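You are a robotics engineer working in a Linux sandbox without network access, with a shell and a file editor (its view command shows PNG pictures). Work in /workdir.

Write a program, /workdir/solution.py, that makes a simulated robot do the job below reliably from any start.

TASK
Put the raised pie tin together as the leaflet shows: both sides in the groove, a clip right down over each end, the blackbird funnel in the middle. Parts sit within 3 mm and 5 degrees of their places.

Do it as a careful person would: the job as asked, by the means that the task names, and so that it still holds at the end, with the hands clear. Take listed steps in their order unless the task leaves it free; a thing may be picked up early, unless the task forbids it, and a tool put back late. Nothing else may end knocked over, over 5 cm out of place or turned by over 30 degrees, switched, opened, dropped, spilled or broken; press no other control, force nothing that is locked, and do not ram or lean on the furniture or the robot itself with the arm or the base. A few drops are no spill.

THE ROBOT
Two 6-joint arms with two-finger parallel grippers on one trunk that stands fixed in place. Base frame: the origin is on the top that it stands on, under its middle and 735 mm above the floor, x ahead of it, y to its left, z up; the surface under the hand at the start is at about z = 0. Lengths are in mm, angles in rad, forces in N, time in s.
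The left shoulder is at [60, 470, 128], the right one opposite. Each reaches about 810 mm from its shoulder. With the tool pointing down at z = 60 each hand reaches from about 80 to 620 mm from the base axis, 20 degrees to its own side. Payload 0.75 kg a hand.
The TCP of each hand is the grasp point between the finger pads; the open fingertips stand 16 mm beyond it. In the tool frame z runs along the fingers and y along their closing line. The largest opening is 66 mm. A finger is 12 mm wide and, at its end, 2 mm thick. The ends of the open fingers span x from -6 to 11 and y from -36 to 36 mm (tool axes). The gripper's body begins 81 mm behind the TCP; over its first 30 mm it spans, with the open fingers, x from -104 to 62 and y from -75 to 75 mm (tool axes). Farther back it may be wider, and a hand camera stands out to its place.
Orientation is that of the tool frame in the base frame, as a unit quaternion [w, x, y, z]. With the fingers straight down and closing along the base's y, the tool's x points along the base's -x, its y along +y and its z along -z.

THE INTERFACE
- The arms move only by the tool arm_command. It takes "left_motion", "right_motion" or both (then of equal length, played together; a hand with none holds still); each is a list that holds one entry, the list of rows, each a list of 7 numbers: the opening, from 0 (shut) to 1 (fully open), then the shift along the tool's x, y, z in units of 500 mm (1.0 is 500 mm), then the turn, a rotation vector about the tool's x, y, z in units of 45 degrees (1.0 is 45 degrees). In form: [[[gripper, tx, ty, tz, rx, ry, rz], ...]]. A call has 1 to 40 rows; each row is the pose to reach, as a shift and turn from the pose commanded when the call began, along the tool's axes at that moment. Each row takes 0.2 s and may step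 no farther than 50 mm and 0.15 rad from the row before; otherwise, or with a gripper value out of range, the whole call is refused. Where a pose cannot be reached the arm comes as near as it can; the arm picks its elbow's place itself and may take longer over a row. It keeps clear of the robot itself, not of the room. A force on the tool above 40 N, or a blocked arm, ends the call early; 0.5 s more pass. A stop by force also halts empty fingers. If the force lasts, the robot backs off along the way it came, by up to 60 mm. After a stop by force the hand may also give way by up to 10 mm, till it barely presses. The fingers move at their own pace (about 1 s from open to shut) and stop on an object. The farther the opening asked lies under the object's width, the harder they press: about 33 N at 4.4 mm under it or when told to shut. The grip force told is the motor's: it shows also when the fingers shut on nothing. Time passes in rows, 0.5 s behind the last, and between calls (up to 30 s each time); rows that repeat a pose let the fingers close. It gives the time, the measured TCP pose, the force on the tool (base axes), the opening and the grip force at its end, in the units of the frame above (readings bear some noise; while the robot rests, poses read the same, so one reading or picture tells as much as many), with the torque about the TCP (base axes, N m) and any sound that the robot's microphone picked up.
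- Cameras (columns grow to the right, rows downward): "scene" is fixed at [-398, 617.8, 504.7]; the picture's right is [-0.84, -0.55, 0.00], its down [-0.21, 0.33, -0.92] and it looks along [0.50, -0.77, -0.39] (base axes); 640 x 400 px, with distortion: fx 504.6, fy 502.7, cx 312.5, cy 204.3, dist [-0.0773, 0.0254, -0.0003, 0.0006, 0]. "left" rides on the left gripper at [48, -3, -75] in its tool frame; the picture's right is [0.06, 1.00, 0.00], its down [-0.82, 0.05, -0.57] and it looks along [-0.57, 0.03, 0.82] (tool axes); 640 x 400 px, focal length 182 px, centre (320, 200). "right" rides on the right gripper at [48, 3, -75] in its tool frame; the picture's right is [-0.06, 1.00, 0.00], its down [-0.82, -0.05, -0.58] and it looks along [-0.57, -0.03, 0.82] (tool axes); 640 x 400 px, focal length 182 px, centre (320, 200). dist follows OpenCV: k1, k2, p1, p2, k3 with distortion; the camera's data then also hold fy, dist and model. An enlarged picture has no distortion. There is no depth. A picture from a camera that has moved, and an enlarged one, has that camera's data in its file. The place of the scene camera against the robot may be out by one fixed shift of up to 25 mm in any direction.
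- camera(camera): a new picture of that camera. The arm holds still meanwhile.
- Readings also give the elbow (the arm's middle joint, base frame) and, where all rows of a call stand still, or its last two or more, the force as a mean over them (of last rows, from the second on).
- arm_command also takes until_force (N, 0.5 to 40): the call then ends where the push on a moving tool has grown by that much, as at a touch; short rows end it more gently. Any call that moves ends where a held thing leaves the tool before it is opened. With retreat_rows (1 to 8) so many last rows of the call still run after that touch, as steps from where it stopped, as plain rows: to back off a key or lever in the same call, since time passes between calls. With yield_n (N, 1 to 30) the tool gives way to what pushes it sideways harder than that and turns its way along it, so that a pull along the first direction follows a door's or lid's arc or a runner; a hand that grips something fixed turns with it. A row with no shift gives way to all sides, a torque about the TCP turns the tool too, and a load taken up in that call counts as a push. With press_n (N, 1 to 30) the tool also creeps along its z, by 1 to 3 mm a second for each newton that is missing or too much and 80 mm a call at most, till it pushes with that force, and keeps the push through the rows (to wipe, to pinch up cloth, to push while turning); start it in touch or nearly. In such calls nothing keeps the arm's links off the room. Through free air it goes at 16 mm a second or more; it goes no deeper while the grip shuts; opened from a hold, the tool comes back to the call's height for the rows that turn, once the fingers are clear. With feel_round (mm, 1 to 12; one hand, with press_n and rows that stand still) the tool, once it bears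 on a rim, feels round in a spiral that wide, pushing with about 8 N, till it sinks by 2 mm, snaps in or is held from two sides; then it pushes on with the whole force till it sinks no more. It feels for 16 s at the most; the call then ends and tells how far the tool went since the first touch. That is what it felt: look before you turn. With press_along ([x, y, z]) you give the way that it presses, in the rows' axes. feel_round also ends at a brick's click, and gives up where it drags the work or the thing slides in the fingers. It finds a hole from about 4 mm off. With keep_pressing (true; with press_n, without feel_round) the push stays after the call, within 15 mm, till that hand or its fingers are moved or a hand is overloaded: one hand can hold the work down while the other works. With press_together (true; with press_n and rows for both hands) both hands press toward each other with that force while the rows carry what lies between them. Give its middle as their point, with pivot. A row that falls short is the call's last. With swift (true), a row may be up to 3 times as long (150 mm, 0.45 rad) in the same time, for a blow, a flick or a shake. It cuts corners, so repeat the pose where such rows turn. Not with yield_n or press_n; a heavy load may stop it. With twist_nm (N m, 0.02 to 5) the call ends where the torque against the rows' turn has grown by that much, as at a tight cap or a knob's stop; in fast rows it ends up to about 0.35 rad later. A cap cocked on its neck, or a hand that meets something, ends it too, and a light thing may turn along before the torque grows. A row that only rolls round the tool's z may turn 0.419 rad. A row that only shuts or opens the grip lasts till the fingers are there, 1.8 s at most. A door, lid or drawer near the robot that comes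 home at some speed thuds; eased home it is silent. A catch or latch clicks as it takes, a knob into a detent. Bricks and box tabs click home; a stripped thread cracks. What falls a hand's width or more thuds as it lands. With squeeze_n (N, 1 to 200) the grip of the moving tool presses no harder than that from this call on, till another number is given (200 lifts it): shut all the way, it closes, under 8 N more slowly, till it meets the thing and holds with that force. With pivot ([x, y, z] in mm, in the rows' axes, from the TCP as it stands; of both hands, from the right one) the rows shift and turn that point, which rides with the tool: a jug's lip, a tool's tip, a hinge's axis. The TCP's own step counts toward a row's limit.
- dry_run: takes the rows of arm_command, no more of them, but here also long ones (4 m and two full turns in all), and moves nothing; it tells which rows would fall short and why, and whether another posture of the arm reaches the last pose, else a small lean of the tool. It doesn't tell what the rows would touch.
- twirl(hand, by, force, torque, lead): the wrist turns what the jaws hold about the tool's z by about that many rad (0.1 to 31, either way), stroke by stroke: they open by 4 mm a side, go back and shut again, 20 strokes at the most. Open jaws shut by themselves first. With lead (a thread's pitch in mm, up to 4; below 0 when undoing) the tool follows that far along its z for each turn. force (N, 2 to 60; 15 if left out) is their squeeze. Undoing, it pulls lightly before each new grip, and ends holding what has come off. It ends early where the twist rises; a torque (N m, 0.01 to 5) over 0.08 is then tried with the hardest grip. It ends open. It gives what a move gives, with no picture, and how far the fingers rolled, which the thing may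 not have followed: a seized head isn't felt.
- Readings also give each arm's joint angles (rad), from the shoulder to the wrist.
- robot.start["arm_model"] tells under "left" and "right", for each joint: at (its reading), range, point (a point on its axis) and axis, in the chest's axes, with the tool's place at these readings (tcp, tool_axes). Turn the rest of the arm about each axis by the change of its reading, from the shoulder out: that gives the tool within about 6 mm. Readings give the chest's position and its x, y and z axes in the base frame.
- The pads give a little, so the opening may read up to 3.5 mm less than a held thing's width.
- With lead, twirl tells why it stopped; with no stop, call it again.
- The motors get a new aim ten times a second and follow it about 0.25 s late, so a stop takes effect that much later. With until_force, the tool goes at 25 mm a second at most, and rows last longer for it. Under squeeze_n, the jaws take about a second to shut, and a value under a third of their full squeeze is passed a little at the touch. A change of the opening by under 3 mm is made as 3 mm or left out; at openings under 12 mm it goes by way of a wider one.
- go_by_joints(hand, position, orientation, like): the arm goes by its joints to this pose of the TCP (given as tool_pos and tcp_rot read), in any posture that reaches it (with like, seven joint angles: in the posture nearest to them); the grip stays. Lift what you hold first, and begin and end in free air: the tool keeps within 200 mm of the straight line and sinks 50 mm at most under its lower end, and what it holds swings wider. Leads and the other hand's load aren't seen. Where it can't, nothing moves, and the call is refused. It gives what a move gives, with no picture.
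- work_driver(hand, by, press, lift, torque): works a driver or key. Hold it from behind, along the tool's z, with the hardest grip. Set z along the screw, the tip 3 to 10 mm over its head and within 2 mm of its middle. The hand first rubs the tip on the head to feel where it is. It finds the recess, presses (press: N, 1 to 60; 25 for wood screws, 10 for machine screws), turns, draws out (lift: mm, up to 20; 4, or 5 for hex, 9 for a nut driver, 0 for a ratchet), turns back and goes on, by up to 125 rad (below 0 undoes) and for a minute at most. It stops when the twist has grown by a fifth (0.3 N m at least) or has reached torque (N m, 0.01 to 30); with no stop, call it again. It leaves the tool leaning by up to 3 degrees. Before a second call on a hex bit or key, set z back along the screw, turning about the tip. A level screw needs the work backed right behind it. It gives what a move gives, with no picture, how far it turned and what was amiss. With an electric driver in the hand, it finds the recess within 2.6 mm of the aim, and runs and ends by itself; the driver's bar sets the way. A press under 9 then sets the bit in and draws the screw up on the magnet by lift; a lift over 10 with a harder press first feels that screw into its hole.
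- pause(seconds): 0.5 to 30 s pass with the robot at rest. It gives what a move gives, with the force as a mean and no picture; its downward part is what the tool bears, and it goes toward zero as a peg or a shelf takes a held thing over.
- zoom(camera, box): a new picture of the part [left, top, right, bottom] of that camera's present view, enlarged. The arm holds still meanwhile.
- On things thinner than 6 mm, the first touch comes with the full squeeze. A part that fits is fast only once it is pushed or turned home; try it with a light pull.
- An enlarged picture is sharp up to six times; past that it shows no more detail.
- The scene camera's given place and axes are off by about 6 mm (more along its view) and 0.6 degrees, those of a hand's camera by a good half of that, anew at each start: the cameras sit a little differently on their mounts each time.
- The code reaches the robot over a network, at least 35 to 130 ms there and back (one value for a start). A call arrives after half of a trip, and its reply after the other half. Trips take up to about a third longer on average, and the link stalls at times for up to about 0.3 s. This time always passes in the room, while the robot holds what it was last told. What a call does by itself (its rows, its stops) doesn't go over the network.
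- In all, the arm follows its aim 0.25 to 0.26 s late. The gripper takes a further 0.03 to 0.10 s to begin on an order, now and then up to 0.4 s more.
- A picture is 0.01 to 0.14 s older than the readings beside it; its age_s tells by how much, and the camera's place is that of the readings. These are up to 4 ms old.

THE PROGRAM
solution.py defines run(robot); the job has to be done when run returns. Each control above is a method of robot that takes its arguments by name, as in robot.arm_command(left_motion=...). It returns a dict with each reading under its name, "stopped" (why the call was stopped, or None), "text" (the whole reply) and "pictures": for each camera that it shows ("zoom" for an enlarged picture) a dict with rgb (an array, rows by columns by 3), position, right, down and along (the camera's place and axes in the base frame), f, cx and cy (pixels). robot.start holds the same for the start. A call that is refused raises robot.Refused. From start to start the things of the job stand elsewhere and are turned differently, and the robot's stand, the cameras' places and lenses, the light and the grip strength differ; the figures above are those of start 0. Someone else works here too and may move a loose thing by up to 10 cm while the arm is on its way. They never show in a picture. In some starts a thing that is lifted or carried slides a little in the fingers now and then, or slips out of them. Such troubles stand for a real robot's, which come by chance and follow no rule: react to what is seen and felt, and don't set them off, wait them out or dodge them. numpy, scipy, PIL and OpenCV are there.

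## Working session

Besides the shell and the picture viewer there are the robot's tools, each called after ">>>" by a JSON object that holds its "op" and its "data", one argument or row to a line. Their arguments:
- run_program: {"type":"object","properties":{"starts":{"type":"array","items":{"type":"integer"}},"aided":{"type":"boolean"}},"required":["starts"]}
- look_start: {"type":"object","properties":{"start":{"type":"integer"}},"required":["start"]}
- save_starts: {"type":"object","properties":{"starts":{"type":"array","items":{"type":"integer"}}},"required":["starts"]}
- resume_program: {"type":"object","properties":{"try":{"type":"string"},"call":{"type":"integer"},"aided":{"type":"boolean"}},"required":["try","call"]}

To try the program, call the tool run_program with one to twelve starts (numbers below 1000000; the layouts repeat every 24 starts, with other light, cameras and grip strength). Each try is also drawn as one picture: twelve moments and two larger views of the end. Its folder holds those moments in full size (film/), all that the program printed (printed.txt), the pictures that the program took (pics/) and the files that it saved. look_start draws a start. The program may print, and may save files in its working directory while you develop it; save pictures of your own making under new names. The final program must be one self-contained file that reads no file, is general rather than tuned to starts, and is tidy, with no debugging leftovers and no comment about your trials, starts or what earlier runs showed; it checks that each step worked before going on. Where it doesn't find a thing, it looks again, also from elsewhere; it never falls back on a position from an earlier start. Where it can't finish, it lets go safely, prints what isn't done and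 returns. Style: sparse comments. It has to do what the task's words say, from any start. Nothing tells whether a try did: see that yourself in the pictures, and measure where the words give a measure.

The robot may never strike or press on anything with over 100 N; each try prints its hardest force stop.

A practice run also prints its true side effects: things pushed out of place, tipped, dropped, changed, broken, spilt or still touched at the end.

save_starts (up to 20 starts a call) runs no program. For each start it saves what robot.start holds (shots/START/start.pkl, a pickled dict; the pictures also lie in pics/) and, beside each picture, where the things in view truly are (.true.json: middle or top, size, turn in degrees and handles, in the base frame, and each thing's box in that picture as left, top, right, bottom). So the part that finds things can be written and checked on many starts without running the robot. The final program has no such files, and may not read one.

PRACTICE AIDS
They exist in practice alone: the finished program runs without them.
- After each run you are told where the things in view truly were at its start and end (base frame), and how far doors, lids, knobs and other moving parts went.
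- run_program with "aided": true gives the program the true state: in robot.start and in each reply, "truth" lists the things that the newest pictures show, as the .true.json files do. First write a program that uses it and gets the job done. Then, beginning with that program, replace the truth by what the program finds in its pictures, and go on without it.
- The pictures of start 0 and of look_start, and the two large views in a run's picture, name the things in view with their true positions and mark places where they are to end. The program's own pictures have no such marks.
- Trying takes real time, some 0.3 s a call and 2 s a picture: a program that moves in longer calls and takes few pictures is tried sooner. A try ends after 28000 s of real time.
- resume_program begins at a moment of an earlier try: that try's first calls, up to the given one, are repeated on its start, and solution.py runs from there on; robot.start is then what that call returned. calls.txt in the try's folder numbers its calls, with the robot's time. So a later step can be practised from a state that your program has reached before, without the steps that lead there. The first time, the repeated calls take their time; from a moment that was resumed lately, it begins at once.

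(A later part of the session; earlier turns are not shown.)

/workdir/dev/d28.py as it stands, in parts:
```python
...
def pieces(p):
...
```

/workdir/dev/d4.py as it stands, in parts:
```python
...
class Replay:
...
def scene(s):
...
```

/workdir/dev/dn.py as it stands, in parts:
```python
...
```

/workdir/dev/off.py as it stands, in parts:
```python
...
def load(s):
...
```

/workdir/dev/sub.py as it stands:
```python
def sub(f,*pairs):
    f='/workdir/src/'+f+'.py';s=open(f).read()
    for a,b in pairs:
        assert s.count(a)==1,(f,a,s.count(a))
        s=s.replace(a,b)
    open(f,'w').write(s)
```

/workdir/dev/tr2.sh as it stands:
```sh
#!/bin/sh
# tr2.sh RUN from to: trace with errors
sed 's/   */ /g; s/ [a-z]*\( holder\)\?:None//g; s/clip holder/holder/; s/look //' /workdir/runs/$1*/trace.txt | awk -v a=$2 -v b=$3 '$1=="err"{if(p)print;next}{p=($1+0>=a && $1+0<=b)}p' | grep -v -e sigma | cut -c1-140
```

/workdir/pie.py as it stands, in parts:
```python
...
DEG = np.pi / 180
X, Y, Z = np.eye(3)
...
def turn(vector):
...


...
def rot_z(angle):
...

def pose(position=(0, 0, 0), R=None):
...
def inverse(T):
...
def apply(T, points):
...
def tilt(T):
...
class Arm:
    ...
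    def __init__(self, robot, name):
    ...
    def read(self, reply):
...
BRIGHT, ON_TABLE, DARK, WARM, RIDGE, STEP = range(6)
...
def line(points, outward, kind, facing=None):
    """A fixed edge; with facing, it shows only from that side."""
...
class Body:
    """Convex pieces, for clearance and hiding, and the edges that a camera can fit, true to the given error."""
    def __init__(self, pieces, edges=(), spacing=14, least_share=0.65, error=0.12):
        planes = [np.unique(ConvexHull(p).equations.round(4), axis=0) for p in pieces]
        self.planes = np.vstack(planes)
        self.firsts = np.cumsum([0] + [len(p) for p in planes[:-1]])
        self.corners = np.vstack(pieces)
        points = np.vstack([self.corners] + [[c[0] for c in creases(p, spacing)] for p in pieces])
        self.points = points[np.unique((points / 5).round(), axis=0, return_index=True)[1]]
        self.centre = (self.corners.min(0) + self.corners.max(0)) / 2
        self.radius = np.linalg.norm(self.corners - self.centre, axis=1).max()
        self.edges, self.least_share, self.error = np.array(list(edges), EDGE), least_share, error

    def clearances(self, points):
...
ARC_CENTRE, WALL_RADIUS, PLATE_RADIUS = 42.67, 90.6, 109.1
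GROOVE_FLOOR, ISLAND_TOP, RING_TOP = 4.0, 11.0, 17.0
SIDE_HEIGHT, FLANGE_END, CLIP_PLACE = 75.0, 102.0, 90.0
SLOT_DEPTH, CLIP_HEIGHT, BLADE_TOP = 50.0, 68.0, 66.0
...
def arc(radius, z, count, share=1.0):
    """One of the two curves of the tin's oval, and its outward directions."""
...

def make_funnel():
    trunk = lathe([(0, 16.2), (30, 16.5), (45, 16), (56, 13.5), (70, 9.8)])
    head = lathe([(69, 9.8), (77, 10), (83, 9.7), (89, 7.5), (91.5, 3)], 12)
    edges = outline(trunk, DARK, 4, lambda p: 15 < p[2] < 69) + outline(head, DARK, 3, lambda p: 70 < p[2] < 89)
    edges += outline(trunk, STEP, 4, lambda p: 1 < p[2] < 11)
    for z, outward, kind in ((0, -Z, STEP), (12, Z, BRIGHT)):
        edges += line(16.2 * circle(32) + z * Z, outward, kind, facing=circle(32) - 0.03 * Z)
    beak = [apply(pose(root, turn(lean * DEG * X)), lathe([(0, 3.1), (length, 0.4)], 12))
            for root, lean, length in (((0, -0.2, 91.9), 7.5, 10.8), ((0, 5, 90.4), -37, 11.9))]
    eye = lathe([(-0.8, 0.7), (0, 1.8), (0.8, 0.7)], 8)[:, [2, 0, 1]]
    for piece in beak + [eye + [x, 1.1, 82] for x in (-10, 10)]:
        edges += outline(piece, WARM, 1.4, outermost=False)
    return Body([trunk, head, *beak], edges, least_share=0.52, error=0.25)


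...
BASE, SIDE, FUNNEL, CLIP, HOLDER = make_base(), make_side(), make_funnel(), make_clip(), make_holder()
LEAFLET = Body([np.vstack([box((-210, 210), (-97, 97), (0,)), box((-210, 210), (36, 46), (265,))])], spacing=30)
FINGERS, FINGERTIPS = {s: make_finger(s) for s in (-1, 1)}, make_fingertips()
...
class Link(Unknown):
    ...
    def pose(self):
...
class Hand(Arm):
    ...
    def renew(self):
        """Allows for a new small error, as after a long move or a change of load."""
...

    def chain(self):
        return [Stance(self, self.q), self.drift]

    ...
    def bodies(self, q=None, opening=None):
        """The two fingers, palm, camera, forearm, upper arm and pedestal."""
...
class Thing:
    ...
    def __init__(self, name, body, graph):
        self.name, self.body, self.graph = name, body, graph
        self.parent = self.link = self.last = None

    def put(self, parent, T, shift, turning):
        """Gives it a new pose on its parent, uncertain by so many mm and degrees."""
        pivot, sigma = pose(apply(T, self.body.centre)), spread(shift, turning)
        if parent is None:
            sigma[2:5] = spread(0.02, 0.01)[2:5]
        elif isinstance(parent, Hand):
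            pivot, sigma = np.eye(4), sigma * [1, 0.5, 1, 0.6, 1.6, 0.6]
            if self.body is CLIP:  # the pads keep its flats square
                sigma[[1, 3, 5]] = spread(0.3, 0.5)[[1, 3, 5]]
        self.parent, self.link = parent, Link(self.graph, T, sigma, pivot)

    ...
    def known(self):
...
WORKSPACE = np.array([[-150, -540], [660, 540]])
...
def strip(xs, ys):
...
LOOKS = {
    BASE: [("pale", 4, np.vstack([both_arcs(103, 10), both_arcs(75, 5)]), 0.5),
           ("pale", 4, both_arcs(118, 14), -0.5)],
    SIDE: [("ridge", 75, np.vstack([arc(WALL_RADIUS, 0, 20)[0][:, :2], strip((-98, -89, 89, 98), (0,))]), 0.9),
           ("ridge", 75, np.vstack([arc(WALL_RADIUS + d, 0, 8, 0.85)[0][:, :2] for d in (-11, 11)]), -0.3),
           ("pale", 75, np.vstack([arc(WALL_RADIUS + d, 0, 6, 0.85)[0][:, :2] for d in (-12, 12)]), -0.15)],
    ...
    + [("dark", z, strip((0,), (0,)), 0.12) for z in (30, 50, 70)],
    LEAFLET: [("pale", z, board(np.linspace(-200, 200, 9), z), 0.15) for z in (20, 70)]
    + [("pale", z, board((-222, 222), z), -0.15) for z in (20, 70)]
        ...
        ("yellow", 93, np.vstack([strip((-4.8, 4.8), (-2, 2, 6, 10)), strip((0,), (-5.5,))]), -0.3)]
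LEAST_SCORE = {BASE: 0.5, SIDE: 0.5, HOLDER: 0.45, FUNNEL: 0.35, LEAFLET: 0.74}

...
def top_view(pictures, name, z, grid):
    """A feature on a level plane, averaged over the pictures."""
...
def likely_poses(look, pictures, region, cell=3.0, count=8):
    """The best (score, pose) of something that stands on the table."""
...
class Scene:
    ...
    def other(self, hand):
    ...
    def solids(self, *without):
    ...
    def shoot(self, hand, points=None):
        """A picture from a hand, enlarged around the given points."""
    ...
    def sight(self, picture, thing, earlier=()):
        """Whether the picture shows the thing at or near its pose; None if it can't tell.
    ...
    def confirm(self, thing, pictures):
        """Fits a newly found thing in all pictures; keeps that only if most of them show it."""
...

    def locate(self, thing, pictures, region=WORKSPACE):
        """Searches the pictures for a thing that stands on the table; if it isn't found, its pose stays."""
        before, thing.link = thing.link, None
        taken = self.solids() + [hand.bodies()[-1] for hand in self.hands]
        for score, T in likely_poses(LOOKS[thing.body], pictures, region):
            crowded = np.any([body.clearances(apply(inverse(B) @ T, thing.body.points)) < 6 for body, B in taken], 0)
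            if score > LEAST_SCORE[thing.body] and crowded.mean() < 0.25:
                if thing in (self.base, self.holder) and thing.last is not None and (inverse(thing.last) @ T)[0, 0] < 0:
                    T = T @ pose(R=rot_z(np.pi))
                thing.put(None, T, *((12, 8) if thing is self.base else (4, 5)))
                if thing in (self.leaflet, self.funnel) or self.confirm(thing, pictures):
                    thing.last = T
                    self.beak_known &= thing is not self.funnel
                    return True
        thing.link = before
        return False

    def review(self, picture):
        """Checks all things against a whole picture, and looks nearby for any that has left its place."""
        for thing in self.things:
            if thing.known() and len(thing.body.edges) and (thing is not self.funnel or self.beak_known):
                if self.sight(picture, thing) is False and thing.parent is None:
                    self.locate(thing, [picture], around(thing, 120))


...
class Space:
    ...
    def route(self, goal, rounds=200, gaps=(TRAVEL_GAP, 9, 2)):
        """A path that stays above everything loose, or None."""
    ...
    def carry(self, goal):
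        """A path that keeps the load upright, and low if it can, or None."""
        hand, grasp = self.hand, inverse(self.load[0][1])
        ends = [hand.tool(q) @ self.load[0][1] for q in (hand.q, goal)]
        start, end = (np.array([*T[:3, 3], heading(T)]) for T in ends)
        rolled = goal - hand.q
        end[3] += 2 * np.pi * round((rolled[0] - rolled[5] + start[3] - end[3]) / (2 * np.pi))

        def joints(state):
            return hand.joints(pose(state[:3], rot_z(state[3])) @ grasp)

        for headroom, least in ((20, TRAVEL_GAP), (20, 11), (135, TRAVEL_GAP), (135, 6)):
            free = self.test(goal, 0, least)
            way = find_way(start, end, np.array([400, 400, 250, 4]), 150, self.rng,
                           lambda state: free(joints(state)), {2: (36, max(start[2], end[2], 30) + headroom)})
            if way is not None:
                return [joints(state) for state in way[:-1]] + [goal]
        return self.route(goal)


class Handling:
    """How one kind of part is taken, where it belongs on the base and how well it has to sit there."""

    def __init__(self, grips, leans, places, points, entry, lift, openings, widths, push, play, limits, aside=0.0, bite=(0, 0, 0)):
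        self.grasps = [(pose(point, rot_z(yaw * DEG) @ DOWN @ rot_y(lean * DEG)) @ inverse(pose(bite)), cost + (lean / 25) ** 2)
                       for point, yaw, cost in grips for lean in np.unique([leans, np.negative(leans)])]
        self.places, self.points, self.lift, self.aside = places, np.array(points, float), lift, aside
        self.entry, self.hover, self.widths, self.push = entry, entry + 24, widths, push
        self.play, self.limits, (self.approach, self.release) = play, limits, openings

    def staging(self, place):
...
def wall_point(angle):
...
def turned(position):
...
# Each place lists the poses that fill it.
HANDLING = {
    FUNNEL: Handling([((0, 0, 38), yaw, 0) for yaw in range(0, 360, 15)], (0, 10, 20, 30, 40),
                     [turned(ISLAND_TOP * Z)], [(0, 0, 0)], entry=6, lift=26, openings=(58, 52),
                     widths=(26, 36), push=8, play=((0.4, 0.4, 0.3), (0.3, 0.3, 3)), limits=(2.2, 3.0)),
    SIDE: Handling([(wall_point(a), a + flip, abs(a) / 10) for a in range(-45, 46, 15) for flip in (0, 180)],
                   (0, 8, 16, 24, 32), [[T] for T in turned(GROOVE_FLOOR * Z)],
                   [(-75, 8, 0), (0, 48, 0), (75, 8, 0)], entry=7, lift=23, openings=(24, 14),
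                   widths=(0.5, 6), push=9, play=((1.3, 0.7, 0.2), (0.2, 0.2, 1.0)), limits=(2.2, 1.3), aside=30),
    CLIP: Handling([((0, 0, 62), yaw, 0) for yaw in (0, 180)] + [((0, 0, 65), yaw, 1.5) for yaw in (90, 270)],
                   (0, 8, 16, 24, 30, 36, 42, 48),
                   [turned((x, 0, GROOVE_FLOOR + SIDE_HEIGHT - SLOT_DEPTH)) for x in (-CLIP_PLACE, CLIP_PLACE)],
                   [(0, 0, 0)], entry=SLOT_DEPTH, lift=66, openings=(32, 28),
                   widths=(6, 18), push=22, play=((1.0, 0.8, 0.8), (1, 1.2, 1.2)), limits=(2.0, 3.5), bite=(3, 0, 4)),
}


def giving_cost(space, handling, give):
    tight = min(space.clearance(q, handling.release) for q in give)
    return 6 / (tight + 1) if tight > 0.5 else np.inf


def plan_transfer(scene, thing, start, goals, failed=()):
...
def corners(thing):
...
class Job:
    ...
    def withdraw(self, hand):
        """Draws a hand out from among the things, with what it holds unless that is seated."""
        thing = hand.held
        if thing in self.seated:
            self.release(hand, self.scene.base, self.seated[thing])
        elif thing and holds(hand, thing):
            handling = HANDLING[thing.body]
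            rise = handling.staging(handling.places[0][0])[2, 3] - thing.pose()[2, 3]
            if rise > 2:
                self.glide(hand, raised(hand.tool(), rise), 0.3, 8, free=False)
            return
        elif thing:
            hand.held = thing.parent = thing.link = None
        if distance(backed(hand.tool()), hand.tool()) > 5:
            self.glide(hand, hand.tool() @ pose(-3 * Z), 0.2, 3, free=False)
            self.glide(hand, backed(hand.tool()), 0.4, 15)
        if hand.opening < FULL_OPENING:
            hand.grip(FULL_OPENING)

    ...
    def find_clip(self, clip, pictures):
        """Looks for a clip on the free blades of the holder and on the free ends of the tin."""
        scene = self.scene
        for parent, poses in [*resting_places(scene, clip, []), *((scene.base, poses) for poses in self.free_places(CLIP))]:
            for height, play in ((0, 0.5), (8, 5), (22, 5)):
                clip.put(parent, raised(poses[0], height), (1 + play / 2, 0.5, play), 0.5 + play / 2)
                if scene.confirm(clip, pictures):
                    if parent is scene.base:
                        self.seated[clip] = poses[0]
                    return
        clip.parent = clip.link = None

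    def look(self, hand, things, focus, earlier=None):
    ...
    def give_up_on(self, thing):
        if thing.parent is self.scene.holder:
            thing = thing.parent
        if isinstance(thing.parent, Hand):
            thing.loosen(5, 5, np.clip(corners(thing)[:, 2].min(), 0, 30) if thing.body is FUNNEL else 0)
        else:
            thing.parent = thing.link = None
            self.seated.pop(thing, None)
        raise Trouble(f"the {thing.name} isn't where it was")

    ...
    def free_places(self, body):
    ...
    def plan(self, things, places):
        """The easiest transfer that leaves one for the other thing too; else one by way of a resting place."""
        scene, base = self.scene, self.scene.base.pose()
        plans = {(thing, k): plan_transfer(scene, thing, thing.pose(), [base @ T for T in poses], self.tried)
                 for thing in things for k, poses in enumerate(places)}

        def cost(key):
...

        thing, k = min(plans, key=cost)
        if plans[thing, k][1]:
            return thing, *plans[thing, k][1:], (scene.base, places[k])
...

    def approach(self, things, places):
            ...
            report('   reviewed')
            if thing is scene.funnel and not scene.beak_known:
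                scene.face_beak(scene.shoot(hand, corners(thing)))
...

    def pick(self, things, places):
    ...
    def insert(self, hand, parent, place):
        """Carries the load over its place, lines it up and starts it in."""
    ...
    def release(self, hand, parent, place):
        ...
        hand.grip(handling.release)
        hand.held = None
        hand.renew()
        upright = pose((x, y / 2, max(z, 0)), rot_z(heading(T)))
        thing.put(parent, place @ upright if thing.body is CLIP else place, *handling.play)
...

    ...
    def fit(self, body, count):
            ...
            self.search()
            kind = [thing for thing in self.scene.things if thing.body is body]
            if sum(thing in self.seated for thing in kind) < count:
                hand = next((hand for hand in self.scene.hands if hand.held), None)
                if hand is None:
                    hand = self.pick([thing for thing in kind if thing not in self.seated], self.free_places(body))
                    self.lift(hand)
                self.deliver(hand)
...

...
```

View /tmp/m.png

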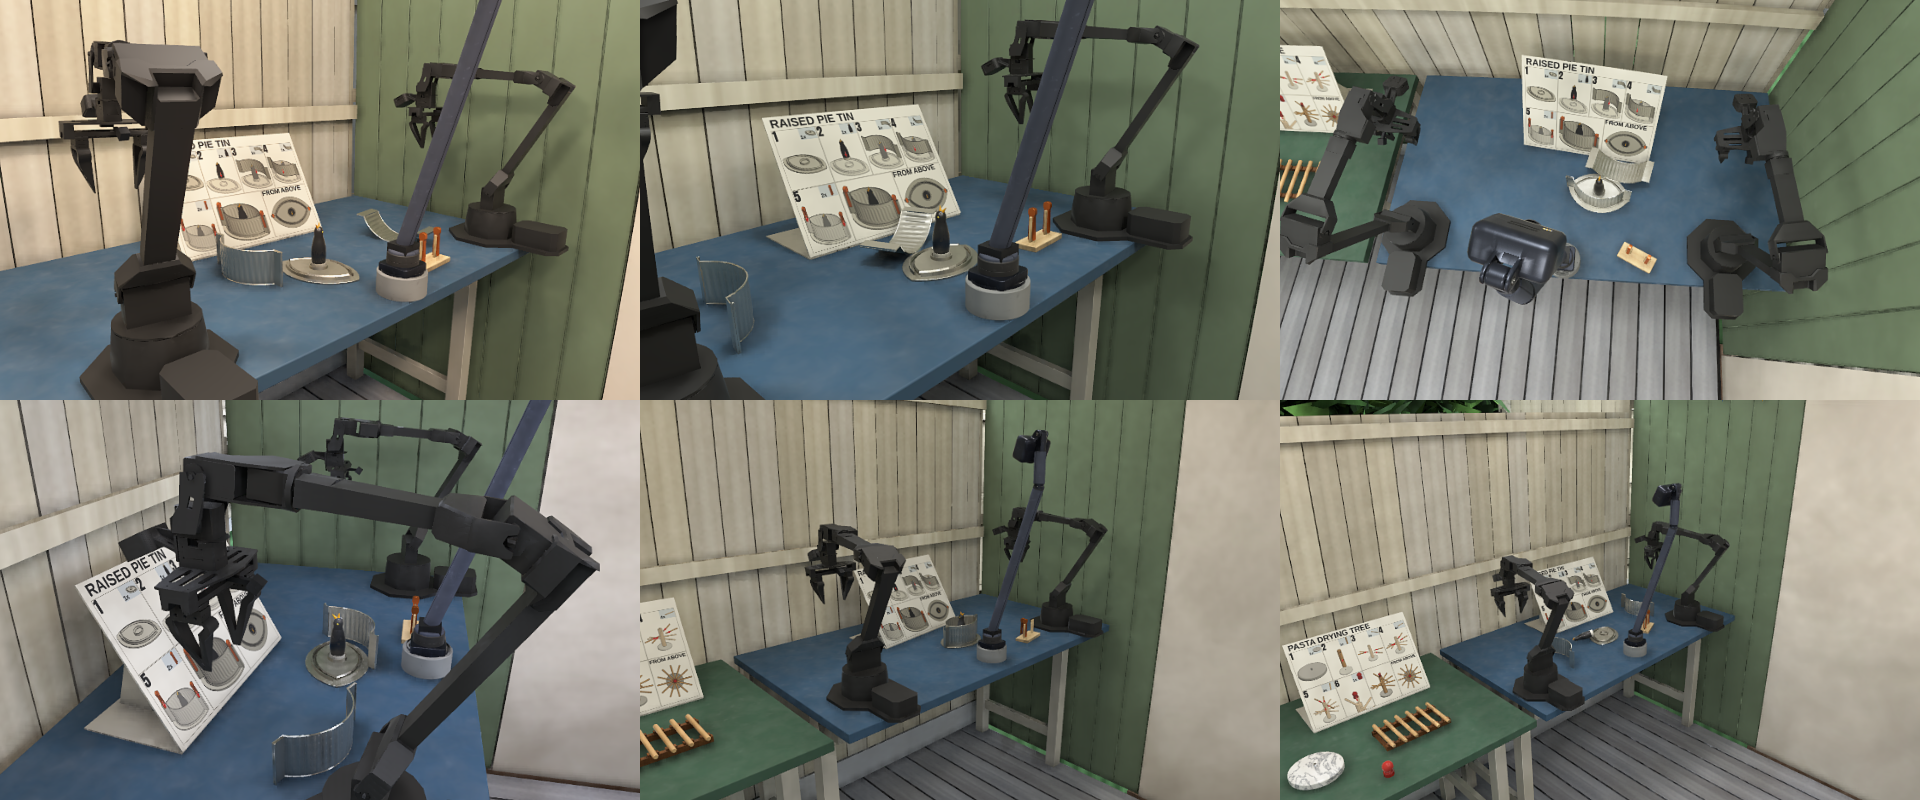

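```bash
cd /workdir
cat > dev/fl.py <<'EOF'
"""fl.py RUN:name ...: crops of the last survey pictures round a thing"""
import sys,glob,pickle,cv2,numpy as np
rows=[]
for a in sys.argv[1:]:
    run,name=a.split(':');L=pickle.load(open(glob.glob(f'/workdir/runs/{run}')[0]+'/log.pkl','rb'))
    k0=[int(l.split()[0]) for l in open(glob.glob(f'/workdir/runs/{run}')[0]+'/trace.txt') if 'TROUBLE' in l and('drop' in l or 'slipped' in l)][0]
    c=[]
    for n,(f,k,r) in list(enumerate(L))[k0:k0+22]:
        if f!='camera': continue
        p=r['pictures'][k['camera']];e=[e for e in r['truth'] if name in e['name'] and e['tilt']>2]
        if not e: continue
        e=e[0];v=np.array(e['centre'])-p['position'];x,y,z=(v@np.array(p[d]) for d in('right','down','along'))
        h=(150 if name=='side' else 90)*p['f']/z;M=np.array([[h/160,0,x/z*p['f']+p['cx']-h],[0,h/160,y/z*p['f']+p['cy']-h]])
        c.append((z,cv2.warpAffine(p['rgb'][...,::-1].copy(),M,(320,320),flags=cv2.INTER_CUBIC|cv2.WARP_INVERSE_MAP)))
    print(a,len(c),e and {k:e[k] for k in('centre','yaw','tilt')})
    c=[i for z,i in sorted(c,key=lambda t:t[0])[:6]];rows.append(np.hstack(c+[np.zeros((320,320,3),np.uint8)]*(6-len(c))))
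cv2.imwrite('/tmp/m.png',np.vstack(rows))
EOF
python dev/fl.py 026_start205:side 026_start206:side 026_start211:side 026_start204:side
```

```text
026_start205:side 9 {'centre': [300.0, -74.0, 25.0], 'yaw': -68.0, 'tilt': 90}
026_start206:side 9 {'centre': [310.0, -151.0, 27.0], 'yaw': -103.0, 'tilt': 93}
026_start211:side 9 {'centre': [224.0, -263.0, 25.0], 'yaw': -171.0, 'tilt': 90}
026_start204:side 9 {'centre': [151.0, -51.0, 39.0], 'yaw': 132.0, 'tilt': 3}
```

View /tmp/m.png

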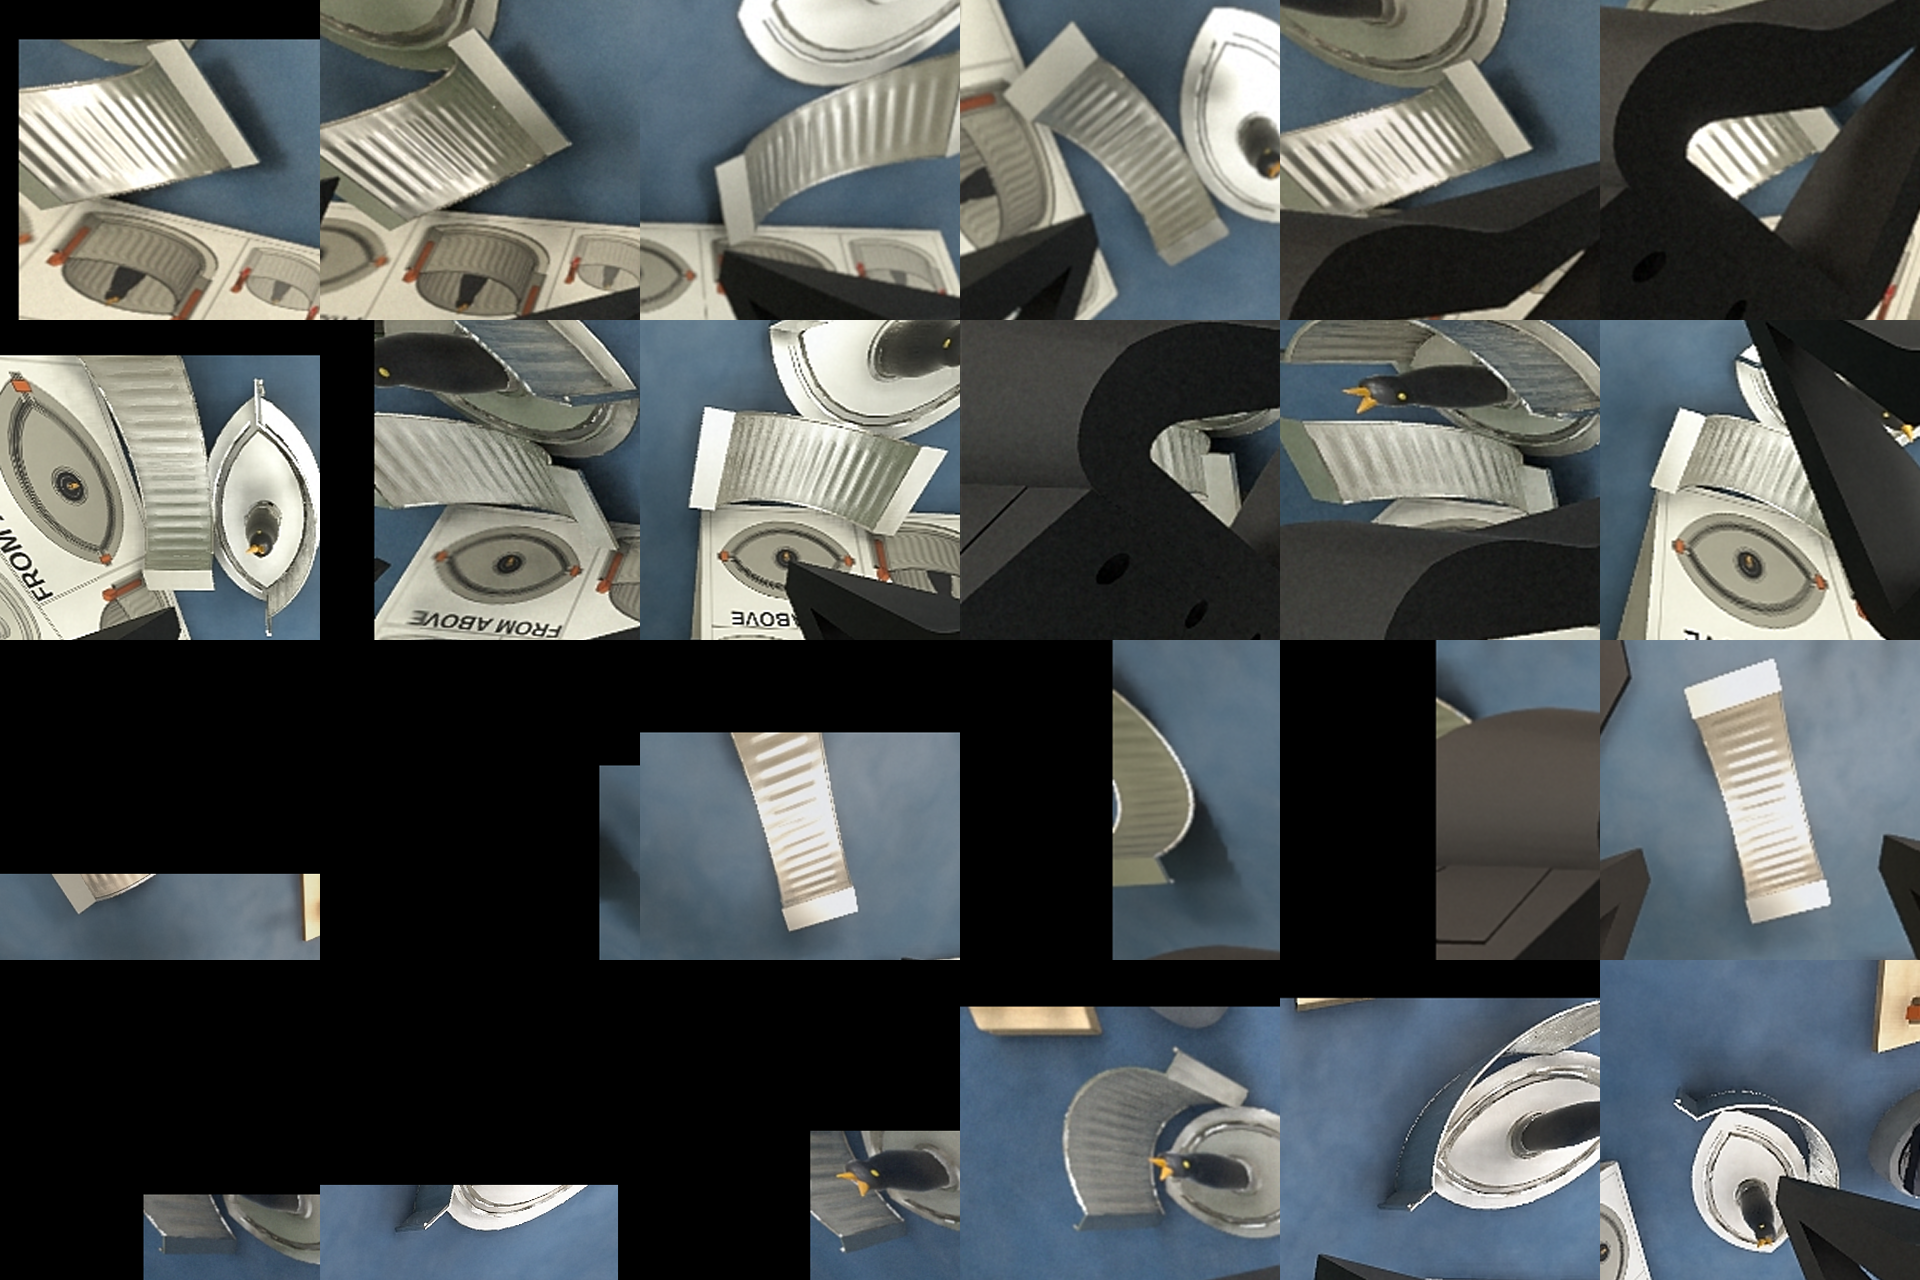

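```bash
cd /workdir && cat > dev/so.py <<'EOF'
import sys,glob,pickle,numpy as np
for d in sorted(glob.glob('/workdir/runs/0[12]*')):
    try: L=pickle.load(open(d+'/log.pkl','rb'))
    except Exception: continue
    tr=None
    for n,(f,k,r) in enumerate(L):
        if 'held thing left' in (r.get('stopped') or ''):
            h='left' if 'left_motion' in k else 'right'
            if k[h+'_motion'][0][0][0]>0: continue
            g=max(i for i in range(n) if L[i][2][h+'_grip_width']>1 and L[i-1][2][h+'_grip_width']>L[i][2][h+'_grip_width']+8)
            p0,p=(np.array(L[i][2][h+'_tool_pos']) for i in(g,n));b=[e for e in tr if 'base' in e['name']]
            print(d[14:],n,'w',L[g][2][h+'_grip_width'],'t',round(r['time_s']-L[g][2]['time_s'],1),'moved',(p-p0).round(),'to base',round(np.linalg.norm(p[:2]-base)),r['stopped'][:20],'of',len(k[h+'_motion'][0]))
        tr=r.get('truth') or tr
        for e in tr or []:
            if 'base' in e['name']: base=np.array(e['centre'][:2])
EOF
python dev/so.py
```

```text
Traceback (most recent call last):
  File "/workdir/dev/so.py", line 10, in <module>
    g=max(i for i in range(n) if L[i][2][h+'_grip_width']>1 and L[i-1][2][h+'_grip_width']>L[i][2][h+'_grip_width']+8)
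  File "/workdir/dev/so.py", line 10, in <genexpr>
    g=max(i for i in range(n) if L[i][2][h+'_grip_width']>1 and L[i-1][2][h+'_grip_width']>L[i][2][h+'_grip_width']+8)
                                 ~~~~~~~^^^^^^^^^^^^^^^^^
KeyError: 'left_grip_width'
```

```bash
cd /workdir && sed -i "s/g=max(i for i in range(n) if .*/g=max(i for i in range(1,n) if L[i][2].get(h+'_grip_width',0)>1 and L[i-1][2].get(h+'_grip_width',0)>L[i][2][h+'_grip_width']+8)/" dev/so.py && python dev/so.py
```

```text
017_start3 109 w 2.2 t 8.1 moved [-20. -52.  26.] to base 231 stopped in row 13 (l of 40
021_start49 54 w 31.5 t 79.5 moved [274.   5.  29.] to base 47 stopped in row 17 (l of 40
022_start50 82 w 2.9 t 7.0 moved [ 52. -50.  30.] to base 183 stopped in row 1 (le of 6
023_start71 129 w 2.8 t 6.0 moved [-22.  27.  24.] to base 289 stopped in row 8 (ri of 14
023_start79 72 w 3.0 t 9.9 moved [ 6. 69. 40.] to base 227 stopped in row 10 (r of 12
023_start81 156 w 2.5 t 5.5 moved [-31.  18.  26.] to base 211 stopped in row 10 (r of 11
024_start90 140 w 2.9 t 9.4 moved [ 44. -75.  40.] to base 202 stopped in row 9 (le of 15
026_start211 76 w 2.6 t 11.7 moved [12. 62. 34.] to base 253 stopped in row 10 (r of 16
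```

```bash
cd /workdir && cp -r src src024 && cat > /tmp/e.py <<'EOF'
import sys; sys.path.insert(0,'/workdir/dev')
from sub import sub
sub('p2',('''        self.corners = np.vstack(pieces)
''','''        self.pieces, self.corners = pieces, np.vstack(pieces)
'''),
('''def make_funnel():
''','''def make_fallen_side():
    """A side that lies on its back shows its bright inner face."""
    edges = []
    for s, z in ((-1, 0), (1, SIDE_HEIGHT)):
        rim, outward = arc(WALL_RADIUS, z, 24, 0.95)
        edges += line(rim, s * Z, BRIGHT, facing=-outward)
        edges += line([(s * FLANGE_END, 0, z) for z in range(5, 72, 6)], s * X, BRIGHT, facing=[-Y] * 12)
        for end in (-1, 1):
            edges += line([(end * x, 0, z) for x in (84, 91, 98)], s * Z, BRIGHT, facing=[-Y] * 3)
    return Body(SIDE.pieces, edges, least_share=0.55, error=0.6)


def make_funnel():
'''),
('''LEAFLET = Body(''','''FALLEN_SIDE = make_fallen_side()
FALLEN_FUNNEL = Body(FUNNEL.pieces[:2], FUNNEL.edges[FUNNEL.edges["kind"] != WARM], least_share=0.52, error=0.4)
FALLEN = {SIDE: FALLEN_SIDE, FUNNEL: FALLEN_FUNNEL}
LYING = {FALLEN_SIDE: pose((0, -37.5, 49), turn(-90 * DEG * X)), FALLEN_FUNNEL: pose((0, -45, 16.3), turn(-90 * DEG * X))}
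LEAFLET = Body('''))
sub('p3',('''        self.name, self.body, self.graph = name, body, graph
        self.parent = self.link = self.last = None
''','''        self.name, self.kind, self.body, self.graph, self.level = name, body, body, graph, True
        self.parent = self.link = self.last = None
'''),
('''        if parent is None:
            sigma[2:5]''','''        if parent is None and self.level:
            sigma[2:5]'''),
('''    def chain(self):
        return (self.parent.chain()''','''    def lose(self):
        self.last, self.parent, self.link = self.pose() if self.known() else self.last, None, None

    def chain(self):
        return (self.parent.chain()'''))
sub('p5',('''    LEAFLET: [("pale"''','''    FALLEN_SIDE: [("pale", z, strip((-x, x), ys), weight) for x, z in ((20, 3), (55, 20), (90, 49))
                  for ys, weight in (((-28, 0, 28), 0.17), ((-48, 48), -0.13))]
    + [("pale", 49, strip((-113, 113), (-25, 0, 25)), -0.1)],
    FALLEN_FUNNEL: [("dark", 16, np.vstack([strip((-9, 9), (-25, -10, 5)), strip((0,), (20, 35))]), 0.5),
                    ("dark", 16, np.vstack([strip((-25, 25), (-30, 0)), strip((-20, 20), (30,)), strip((0,), (64,))]), -0.3),
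                    ("pale", 20, strip((-8, 0, 8), (-41,)), 0.2)],
    LEAFLET: [("pale"'''),
('''LEAFLET: 0.74}''','''LEAFLET: 0.74, FALLEN_SIDE: 0.5, FALLEN_FUNNEL: 0.5}'''))
sub('p6',('''    def locate(self, thing, pictures, region=WORKSPACE):
        """Searches the pictures for a thing that stands on the table; if it isn't found, its pose stays."""
        before, thing.link = thing.link, None
        taken = self.solids() + [hand.bodies()[-1] for hand in self.hands]
        for score, T in likely_poses(LOOKS[thing.body], pictures, region):
            crowded = np.any([body.clearances(apply(inverse(B) @ T, thing.body.points)) < 6 for body, B in taken], 0)
            if score > LEAST_SCORE[thing.body] and crowded.mean() < 0.25:
                if thing in (self.base, self.holder) and thing.last is not None and (inverse(thing.last) @ T)[0, 0] < 0:
                    T = T @ pose(R=rot_z(np.pi))
                thing.put(None, T, *((12, 8) if thing is self.base else (4, 5)))
                if thing in (self.leaflet, self.funnel) or self.confirm(thing, pictures):
                    thing.last = T
                    self.beak_known &= thing is not self.funnel
                    return True
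        thing.link = before
        return False
''','''    def candidates(self, thing, pictures, region):
        """Likely (body, pose) of a thing, best first; one that was lost may lie on its back or look worse."""
        lost, found = thing.last is not None and len(pictures) > 2, []
        for body in [thing.kind, FALLEN[thing.kind]] if lost and thing.kind in FALLEN else [thing.body]:
            for score, T in likely_poses(LOOKS[body], pictures, region):
                if body in (BASE, HOLDER, FALLEN_SIDE) and thing.last is not None and (inverse(thing.last) @ T)[0, 0] < 0:
                    T = T @ pose(R=rot_z(np.pi))
                if score > LEAST_SCORE[body] * (0.5 if lost and body is not FUNNEL else 1):
                    found.append((score / LEAST_SCORE[body], body, T @ LYING.get(body, np.eye(4))))
        return [option[1:] for option in sorted(found, key=lambda option: -option[0])]

    def locate(self, thing, pictures, region=WORKSPACE):
        """Searches the pictures for a thing on the table; if it isn't found, its pose stays."""
        before, thing.link = (thing.body, thing.level, thing.link), None
        taken = self.solids() + [hand.bodies()[-1] for hand in self.hands]
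        for body, T in self.candidates(thing, pictures, region):
            room = np.min([other.clearances(apply(inverse(B) @ T, body.points)) for other, B in taken], 0)
            if (room < 6).mean() < 0.25:
                thing.body, thing.level = body, body not in LYING and (thing.last is None or room.min() > 2)
                thing.put(None, T, *((12, 8) if body is BASE else (4, 5)))
                if body in (LEAFLET, FUNNEL) or self.confirm(thing, pictures):
                    self.beak_known &= thing is not self.funnel
                    return
        thing.body, thing.level, thing.link = before
'''),
('''(thing is not self.funnel or self.beak_known):
                if self.sight(picture, thing) is False and thing.parent is None:
''','''(thing.body is not FUNNEL or self.beak_known):
                if self.sight(picture, thing) is False and thing.parent is None:
                    thing.last = thing.pose()
'''))
sub('p7',('''        start, end = (np.array(''','''        if tilt(ends[0]) > 30 * DEG:
            return self.route(goal)
        start, end = (np.array('''),
('''    def __init__(self, grips, leans, places, points, entry, lift, openings, widths, push, play, limits, aside=0.0, bite=(0, 0, 0)):
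''','''    def __init__(self, grips, leans, lift, openings, widths, bite=(0, 0, 0),
                 places=(), points=(), entry=6, aside=0, push=8, play=None, limits=None):
'''),
('''        self.entry, self.hover, self.widths, self.push = entry, entry + 24, widths, push
''','''        self.entry, self.hover, self.widths, self.push = entry, entry + 24, widths, push
        self.clear = self.hover + (places[0][0][2, 3] if places else 0)
'''))
s=open('/workdir/src/p7.py').read();a=s.index('HANDLING = {');b=s.index('def giving_cost')
s=s[:a]+'''HANDLING = {
    FUNNEL: Handling([((0, 0, 38), yaw, 0) for yaw in range(0, 360, 15)], (0, 10, 20, 30, 40),
                     lift=26, openings=(58, 52), widths=(26, 36),
                     places=[turned(ISLAND_TOP * Z)], points=[(0, 0, 0)],
                     play=((0.4, 0.4, 0.3), (0.3, 0.3, 3)), limits=(2.2, 3.0)),
    SIDE: Handling([(wall_point(a), a + flip, abs(a) / 10) for a in range(-45, 46, 15) for flip in (0, 180)],
                   (0, 8, 16, 24, 32), lift=23, openings=(24, 14), widths=(0.5, 6),
                   places=[[T] for T in turned(GROOVE_FLOOR * Z)], points=[(-75, 8, 0), (0, 48, 0), (75, 8, 0)],
                   entry=7, aside=30, push=9, play=((1.3, 0.7, 0.2), (0.2, 0.2, 1.0)), limits=(2.2, 1.3)),
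    CLIP: Handling([((0, 0, 62), yaw, 0) for yaw in (0, 180)] + [((0, 0, 65), yaw, 1.5) for yaw in (90, 270)],
                   (0, 8, 16, 24, 30, 36, 42, 48), lift=66, openings=(32, 28), widths=(6, 18), bite=(3, 0, 4),
                   places=[turned((x, 0, GROOVE_FLOOR + SIDE_HEIGHT - SLOT_DEPTH)) for x in (-CLIP_PLACE, CLIP_PLACE)],
                   points=[(0, 0, 0)], entry=SLOT_DEPTH, push=22, play=((1.0, 0.8, 0.8), (1, 1.2, 1.2)), limits=(2.0, 3.5)),
    FALLEN_SIDE: Handling([(wall_point(a) - 3 * Z, a + flip, 0) for a in (-47, -44, 44, 47) for flip in (0, 180)],
                          (50, 56, 62), lift=45, openings=(18, 14), widths=(0.5, 7), bite=(3, 0, 4)),
    FALLEN_FUNNEL: Handling([((0, 0, 34), yaw, 0) for yaw in (90, 270)], (36, 42, 48, 54, 60),
                            lift=45, openings=(58, 52), widths=(26, 36), bite=(3, 0, 5)),
}


'''+s[b:]
open('/workdir/src/p7.py','w').write(s)
sub('p8',('''            handling = HANDLING[thing.body]
            rise = handling.staging(handling.places[0][0])[2, 3] - thing.pose()[2, 3]
''','''            rise = HANDLING[thing.body].clear - corners(thing)[:, 2].min()
'''),
('''        elif thing:
            hand.held = thing.parent = thing.link = None
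''','''        elif thing:
            hand.held = None
            thing.lose()
'''),
('''        hand.held = thing.parent = thing.link = None
        self.withdraw(hand)''','''        hand.held = None
        thing.lose()
        self.withdraw(hand)'''),
('''        if thing.parent is self.scene.holder:
            thing = thing.parent
        if isinstance''','''        if thing.parent is self.scene.holder:
            thing.parent.lose()
        if isinstance'''),
('''            thing.parent = thing.link = None
            self.seated.pop''','''            thing.lose()
            self.seated.pop'''),
('''                if scene.confirm(clip, pictures):
''','''                head = apply(clip.pose(), 61 * Z)
                if top_view(pictures, "yellow", head[2], head[None, None, :2]) > 0 and scene.confirm(clip, pictures):
'''),
('''        clip.parent = clip.link = None
''','''        clip.lose()
'''),
('''        thing, k = min(plans, key=cost)
        if plans[thing, k][1]:''','''        thing, k = min(plans, key=cost, default=(things[0], None))
        if plans and plans[thing, k][1]:'''),
('''            if thing is scene.funnel and not scene.beak_known:''','''            if thing.body is FUNNEL and not scene.beak_known:'''),
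('''            kind = [thing for thing in self.scene.things if thing.body is body]
''','''            kind = [thing for thing in self.scene.things if thing.kind is body]
'''),
('''                    hand = self.pick([thing for thing in kind if thing not in self.seated], self.free_places(body))
''','''                    loose = [thing for thing in kind if thing.body in LYING] or [t for t in kind if t not in self.seated]
                    hand = self.pick(loose, self.free_places(loose[0].body))
'''))
EOF
python /tmp/e.py && sh build.sh && cat > dev/d25.py <<'EOF'
"""d25.py RUN:name ...: searches the survey after a drop"""
from off import *
import pie,glob
from d4 import Replay
np.set_printoptions(precision=2,suppress=True,linewidth=170)
ims=[]
for a in sys.argv[1:]:
    run,name=a.split(':');d=glob.glob(f'/workdir/runs/{run}')[0];L=pickle.load(open(d+'/log.pkl','rb'))
    tr=[l for l in open(d+'/trace.txt')]
    k0=[int(l.split()[0]) for l in tr if 'TROUBLE' in l and('drop' in l or 'slipped' in l)][0]
    R=Replay(L);J=Job(R);S=J.scene
    def pics(a,b):
        P=[]
        for n,k,r in L[a:b]:
            if n=='camera' and len(P)<8: R.r=r;h=S.hands[k['camera']=='right'];h.renew();P.append(S.shoot(h));P[-1].rgb=r['pictures'][h.name]['rgb'];P[-1].truth=r['truth']
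            elif n!='zoom' and n!='camera':
                for h in S.hands: h.read(r)
        return P
    P=pics(1,20)
    for t in S.things[:6]: S.locate(t,P)
    for c in S.clips: J.find_clip(c,P)
    P=pics(k0,k0+25);T={(e['name'],round(e['centre'][0]/9),round(e['centre'][1]/9)):e for p in P for e in p.truth}.values()
    for t in S.things:
        if t.known() and t.name in('side','funnel','clip'):
            c=apply(t.pose(),t.body.centre)
            if min(np.linalg.norm(c-e['centre']) for e in T if t.name in e['name'] and 'holder' not in e['name'])>14: t.lose()
    for t in S.things:
        if t.link is None and t.name=='clip': J.find_clip(t,P);print(a,'clip',t.parent and t.parent.name,t.link and t.pose()[:3,3].round())
        elif t.link is None and t.name!='leaflet':
            t0=time.time()
            for b in(t.kind,FALLEN[t.kind]): print('   scores',[(round(float(s),2),*X[:2,3].round().astype(int).tolist()) for s,X in likely_poses(LOOKS[b],P,WORKSPACE,count=3)])
            n=len(S.graph.sightings);S.locate(t,P)
            if t.link is None: print(a,t.name,'NOT FOUND',time.time()-t0);continue
            c=apply(t.pose(),(0,24.5,37.5) if t.name=='side' else (0,0,46));e=min((e for e in T if t.name in e['name']),key=lambda e:np.linalg.norm(c-e['centre']))
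            print(a,t.name,'lying' if t.body in LYING else 'upright','n',len(S.graph.sightings)-n,[f'{m.count}/{len(m.edges)}' for _,_,m in S.graph.sightings[n:]],c-e['centre'],round(tilt(t.pose())/DEG),e['tilt'],'x',round(np.arctan2(*t.pose()[1::-1,0])/DEG),e['yaw'])
            if t.body in LYING:
                try: print('   plan',J.plan([t],[])[1].name)
                except Trouble as x: print('  ',x)
EOF
cd dev && OPENBLAS_NUM_THREADS=1 python d25.py 026_start211:side 026_start205:side 026_start206:side 026_start204:side 026_start201:funnel 026_start203:funnel 026_start210:clip 026_start209:clip 021_start49:funnel
```

```text
   scores [(0.96, 279, 174), (0.41, 312, 165), (0.33, 246, 153)]
   scores [(0.86, 222, -264), (0.52, 189, -270), (0.51, 255, -261)]
026_start211:side side lying n 6 ['80/84', '64/65', '77/84', '51/55', '30/30', '17/17'] [0.35 0.83 0.28] 89 90 x -172 -171.0
   plan right
   scores [(0.7, 189, 54), (0.64, 63, -198), (0.49, 483, 57)]
   scores [(0.61, -9, 0), (0.61, 537, 33), (0.59, 609, -186)]
026_start211:side funnel upright n 0 [] [  1.   6. -11.] 0 0 x 0 -165.0
026_start211:side clip None None
026_start211:side clip None None
   scores [(1.04, 273, 321), (0.49, 306, 324), (0.31, 240, 345)]
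   scores [(0.67, 297, -75), (0.44, 291, -42), (0.44, 438, 48)]
026_start205:side side lying n 7 ['73/78', '75/83', '55/60', '43/46', '27/27', '60/74', '51/62'] [ 0.18 -3.86 -0.23] 90 90 x -69 -68.0
   no hand can move the side
   scores [(0.81, 111, -312), (0.62, 114, -255), (0.51, 183, -75)]
   scores [(0.62, -12, 6), (0.51, 108, 387), (0.5, 129, -411)]
026_start205:side funnel upright n 0 [] [ -4.  -4. -11.] 0 0 x 18 -78.0
026_start205:side clip clip holder [ 103. -253.   18.]
   scores [(0.21, 234, -90), (0.16, 507, -129), (0.16, 531, -54)]
   scores [(0.48, 219, -63), (0.46, 318, -156), (0.44, 213, -96)]
026_start206:side side NOT FOUND 2.7666873931884766
   scores [(0.21, 234, -90), (0.16, 507, -129), (0.16, 531, -54)]
   scores [(0.48, 219, -63), (0.46, 318, -156), (0.44, 213, -96)]
026_start206:side side NOT FOUND 2.7313685417175293
   scores [(0.72, 51, -192), (0.67, 240, -90), (0.66, 30, -246)]
   scores [(0.63, -6, 3), (0.57, 507, -6), (0.52, 237, -84)]
026_start206:side funnel upright n 0 [] [ 10.   0. -11.] 0 0 x 3 79.0
   scores [(0.97, 165, 300), (0.43, 165, -36), (0.42, 162, 267)]
   scores [(0.52, 24, -138), (0.42, 360, 12), (0.42, 387, 258)]
026_start204:side side upright n 7 ['130/156', '78/93', '97/131', '42/47', '48/57', '27/31', '44/60'] [-2.5  -1.46 -0.55] 3 3 x 131 132.0
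   scores [(0.62, 183, 18), (0.56, 36, -186), (0.42, 39, -126)]
   scores [(0.67, -15, 0), (0.52, 177, 6), (0.51, 522, -69)]
026_start204:side funnel upright n 0 [] [  2.  -2. -11.] 0 0 x 0 100.0
   scores [(0.71, 48, -285), (0.65, 81, -240), (0.41, 447, 63)]
   scores [(0.6, -9, -3), (0.6, 228, 102), (0.5, 135, -405)]
026_start201:funnel funnel lying n 6 ['71/82', '70/80', '63/86', '63/86', '56/83', '57/87'] [ 2.18 -0.19 -2.3 ] 92 92 x 9 -4.0
   no hand can move the funnel
   scores [(0.52, 117, -207), (0.48, 141, -258), (0.46, 450, -21)]
   scores [(0.66, -9, -3), (0.57, 567, -291), (0.5, 117, 390)]
026_start203:funnel funnel lying n 1 ['16/25'] [333.4   63.39  -2.31] 75 102 x 11 -21.0
   no hand can move the funnel
   scores [(0.2, 183, -15), (0.09, 63, 456), (0.09, 555, -33)]
   scores [(0.44, 210, -6), (0.44, 402, -45), (0.43, 36, -195)]
026_start210:clip side NOT FOUND 3.1564154624938965
   scores [(0.2, 183, -15), (0.09, 63, 456), (0.09, 555, -33)]
   scores [(0.44, 210, -6), (0.44, 402, -45), (0.43, 36, -195)]
026_start210:clip side NOT FOUND 2.852235794067383
   scores [(0.66, 186, -18), (0.6, 63, -228), (0.44, 459, 99)]
   scores [(0.66, -18, 0), (0.58, 567, -135), (0.55, 183, -12)]
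026_start210:clip funnel upright n 0 [] [ -3.  -3. -11.] 0 0 x 0 76.0
026_start210:clip clip None None
   scores [(0.5, 255, 60), (0.14, 513, -39), (0.09, 450, -78)]
   scores [(0.45, 129, -147), (0.43, 225, 39), (0.42, 501, 108)]
026_start209:clip side NOT FOUND 3.1544055938720703
   scores [(0.5, 255, 60), (0.14, 513, -39), (0.09, 450, -78)]
   scores [(0.45, 129, -147), (0.43, 225, 39), (0.42, 501, 108)]
026_start209:clip side NOT FOUND 2.980757236480713
   scores [(0.64, 126, -126), (0.63, 258, 72), (0.38, 645, 411)]
   scores [(0.64, -9, 3), (0.54, 258, 57), (0.49, 105, 384)]
026_start209:clip funnel upright n 0 [] [  4.  11. -11.] 0 0 x 36 87.0
026_start209:clip clip None None
   scores [(0.61, 105, -324), (0.58, 96, -267), (0.45, 483, 84)]
   scores [(0.62, -18, 3), (0.58, 120, -399), (0.55, 609, 210)]
021_start49:funnel funnel NOT FOUND 1.8277554512023926
```

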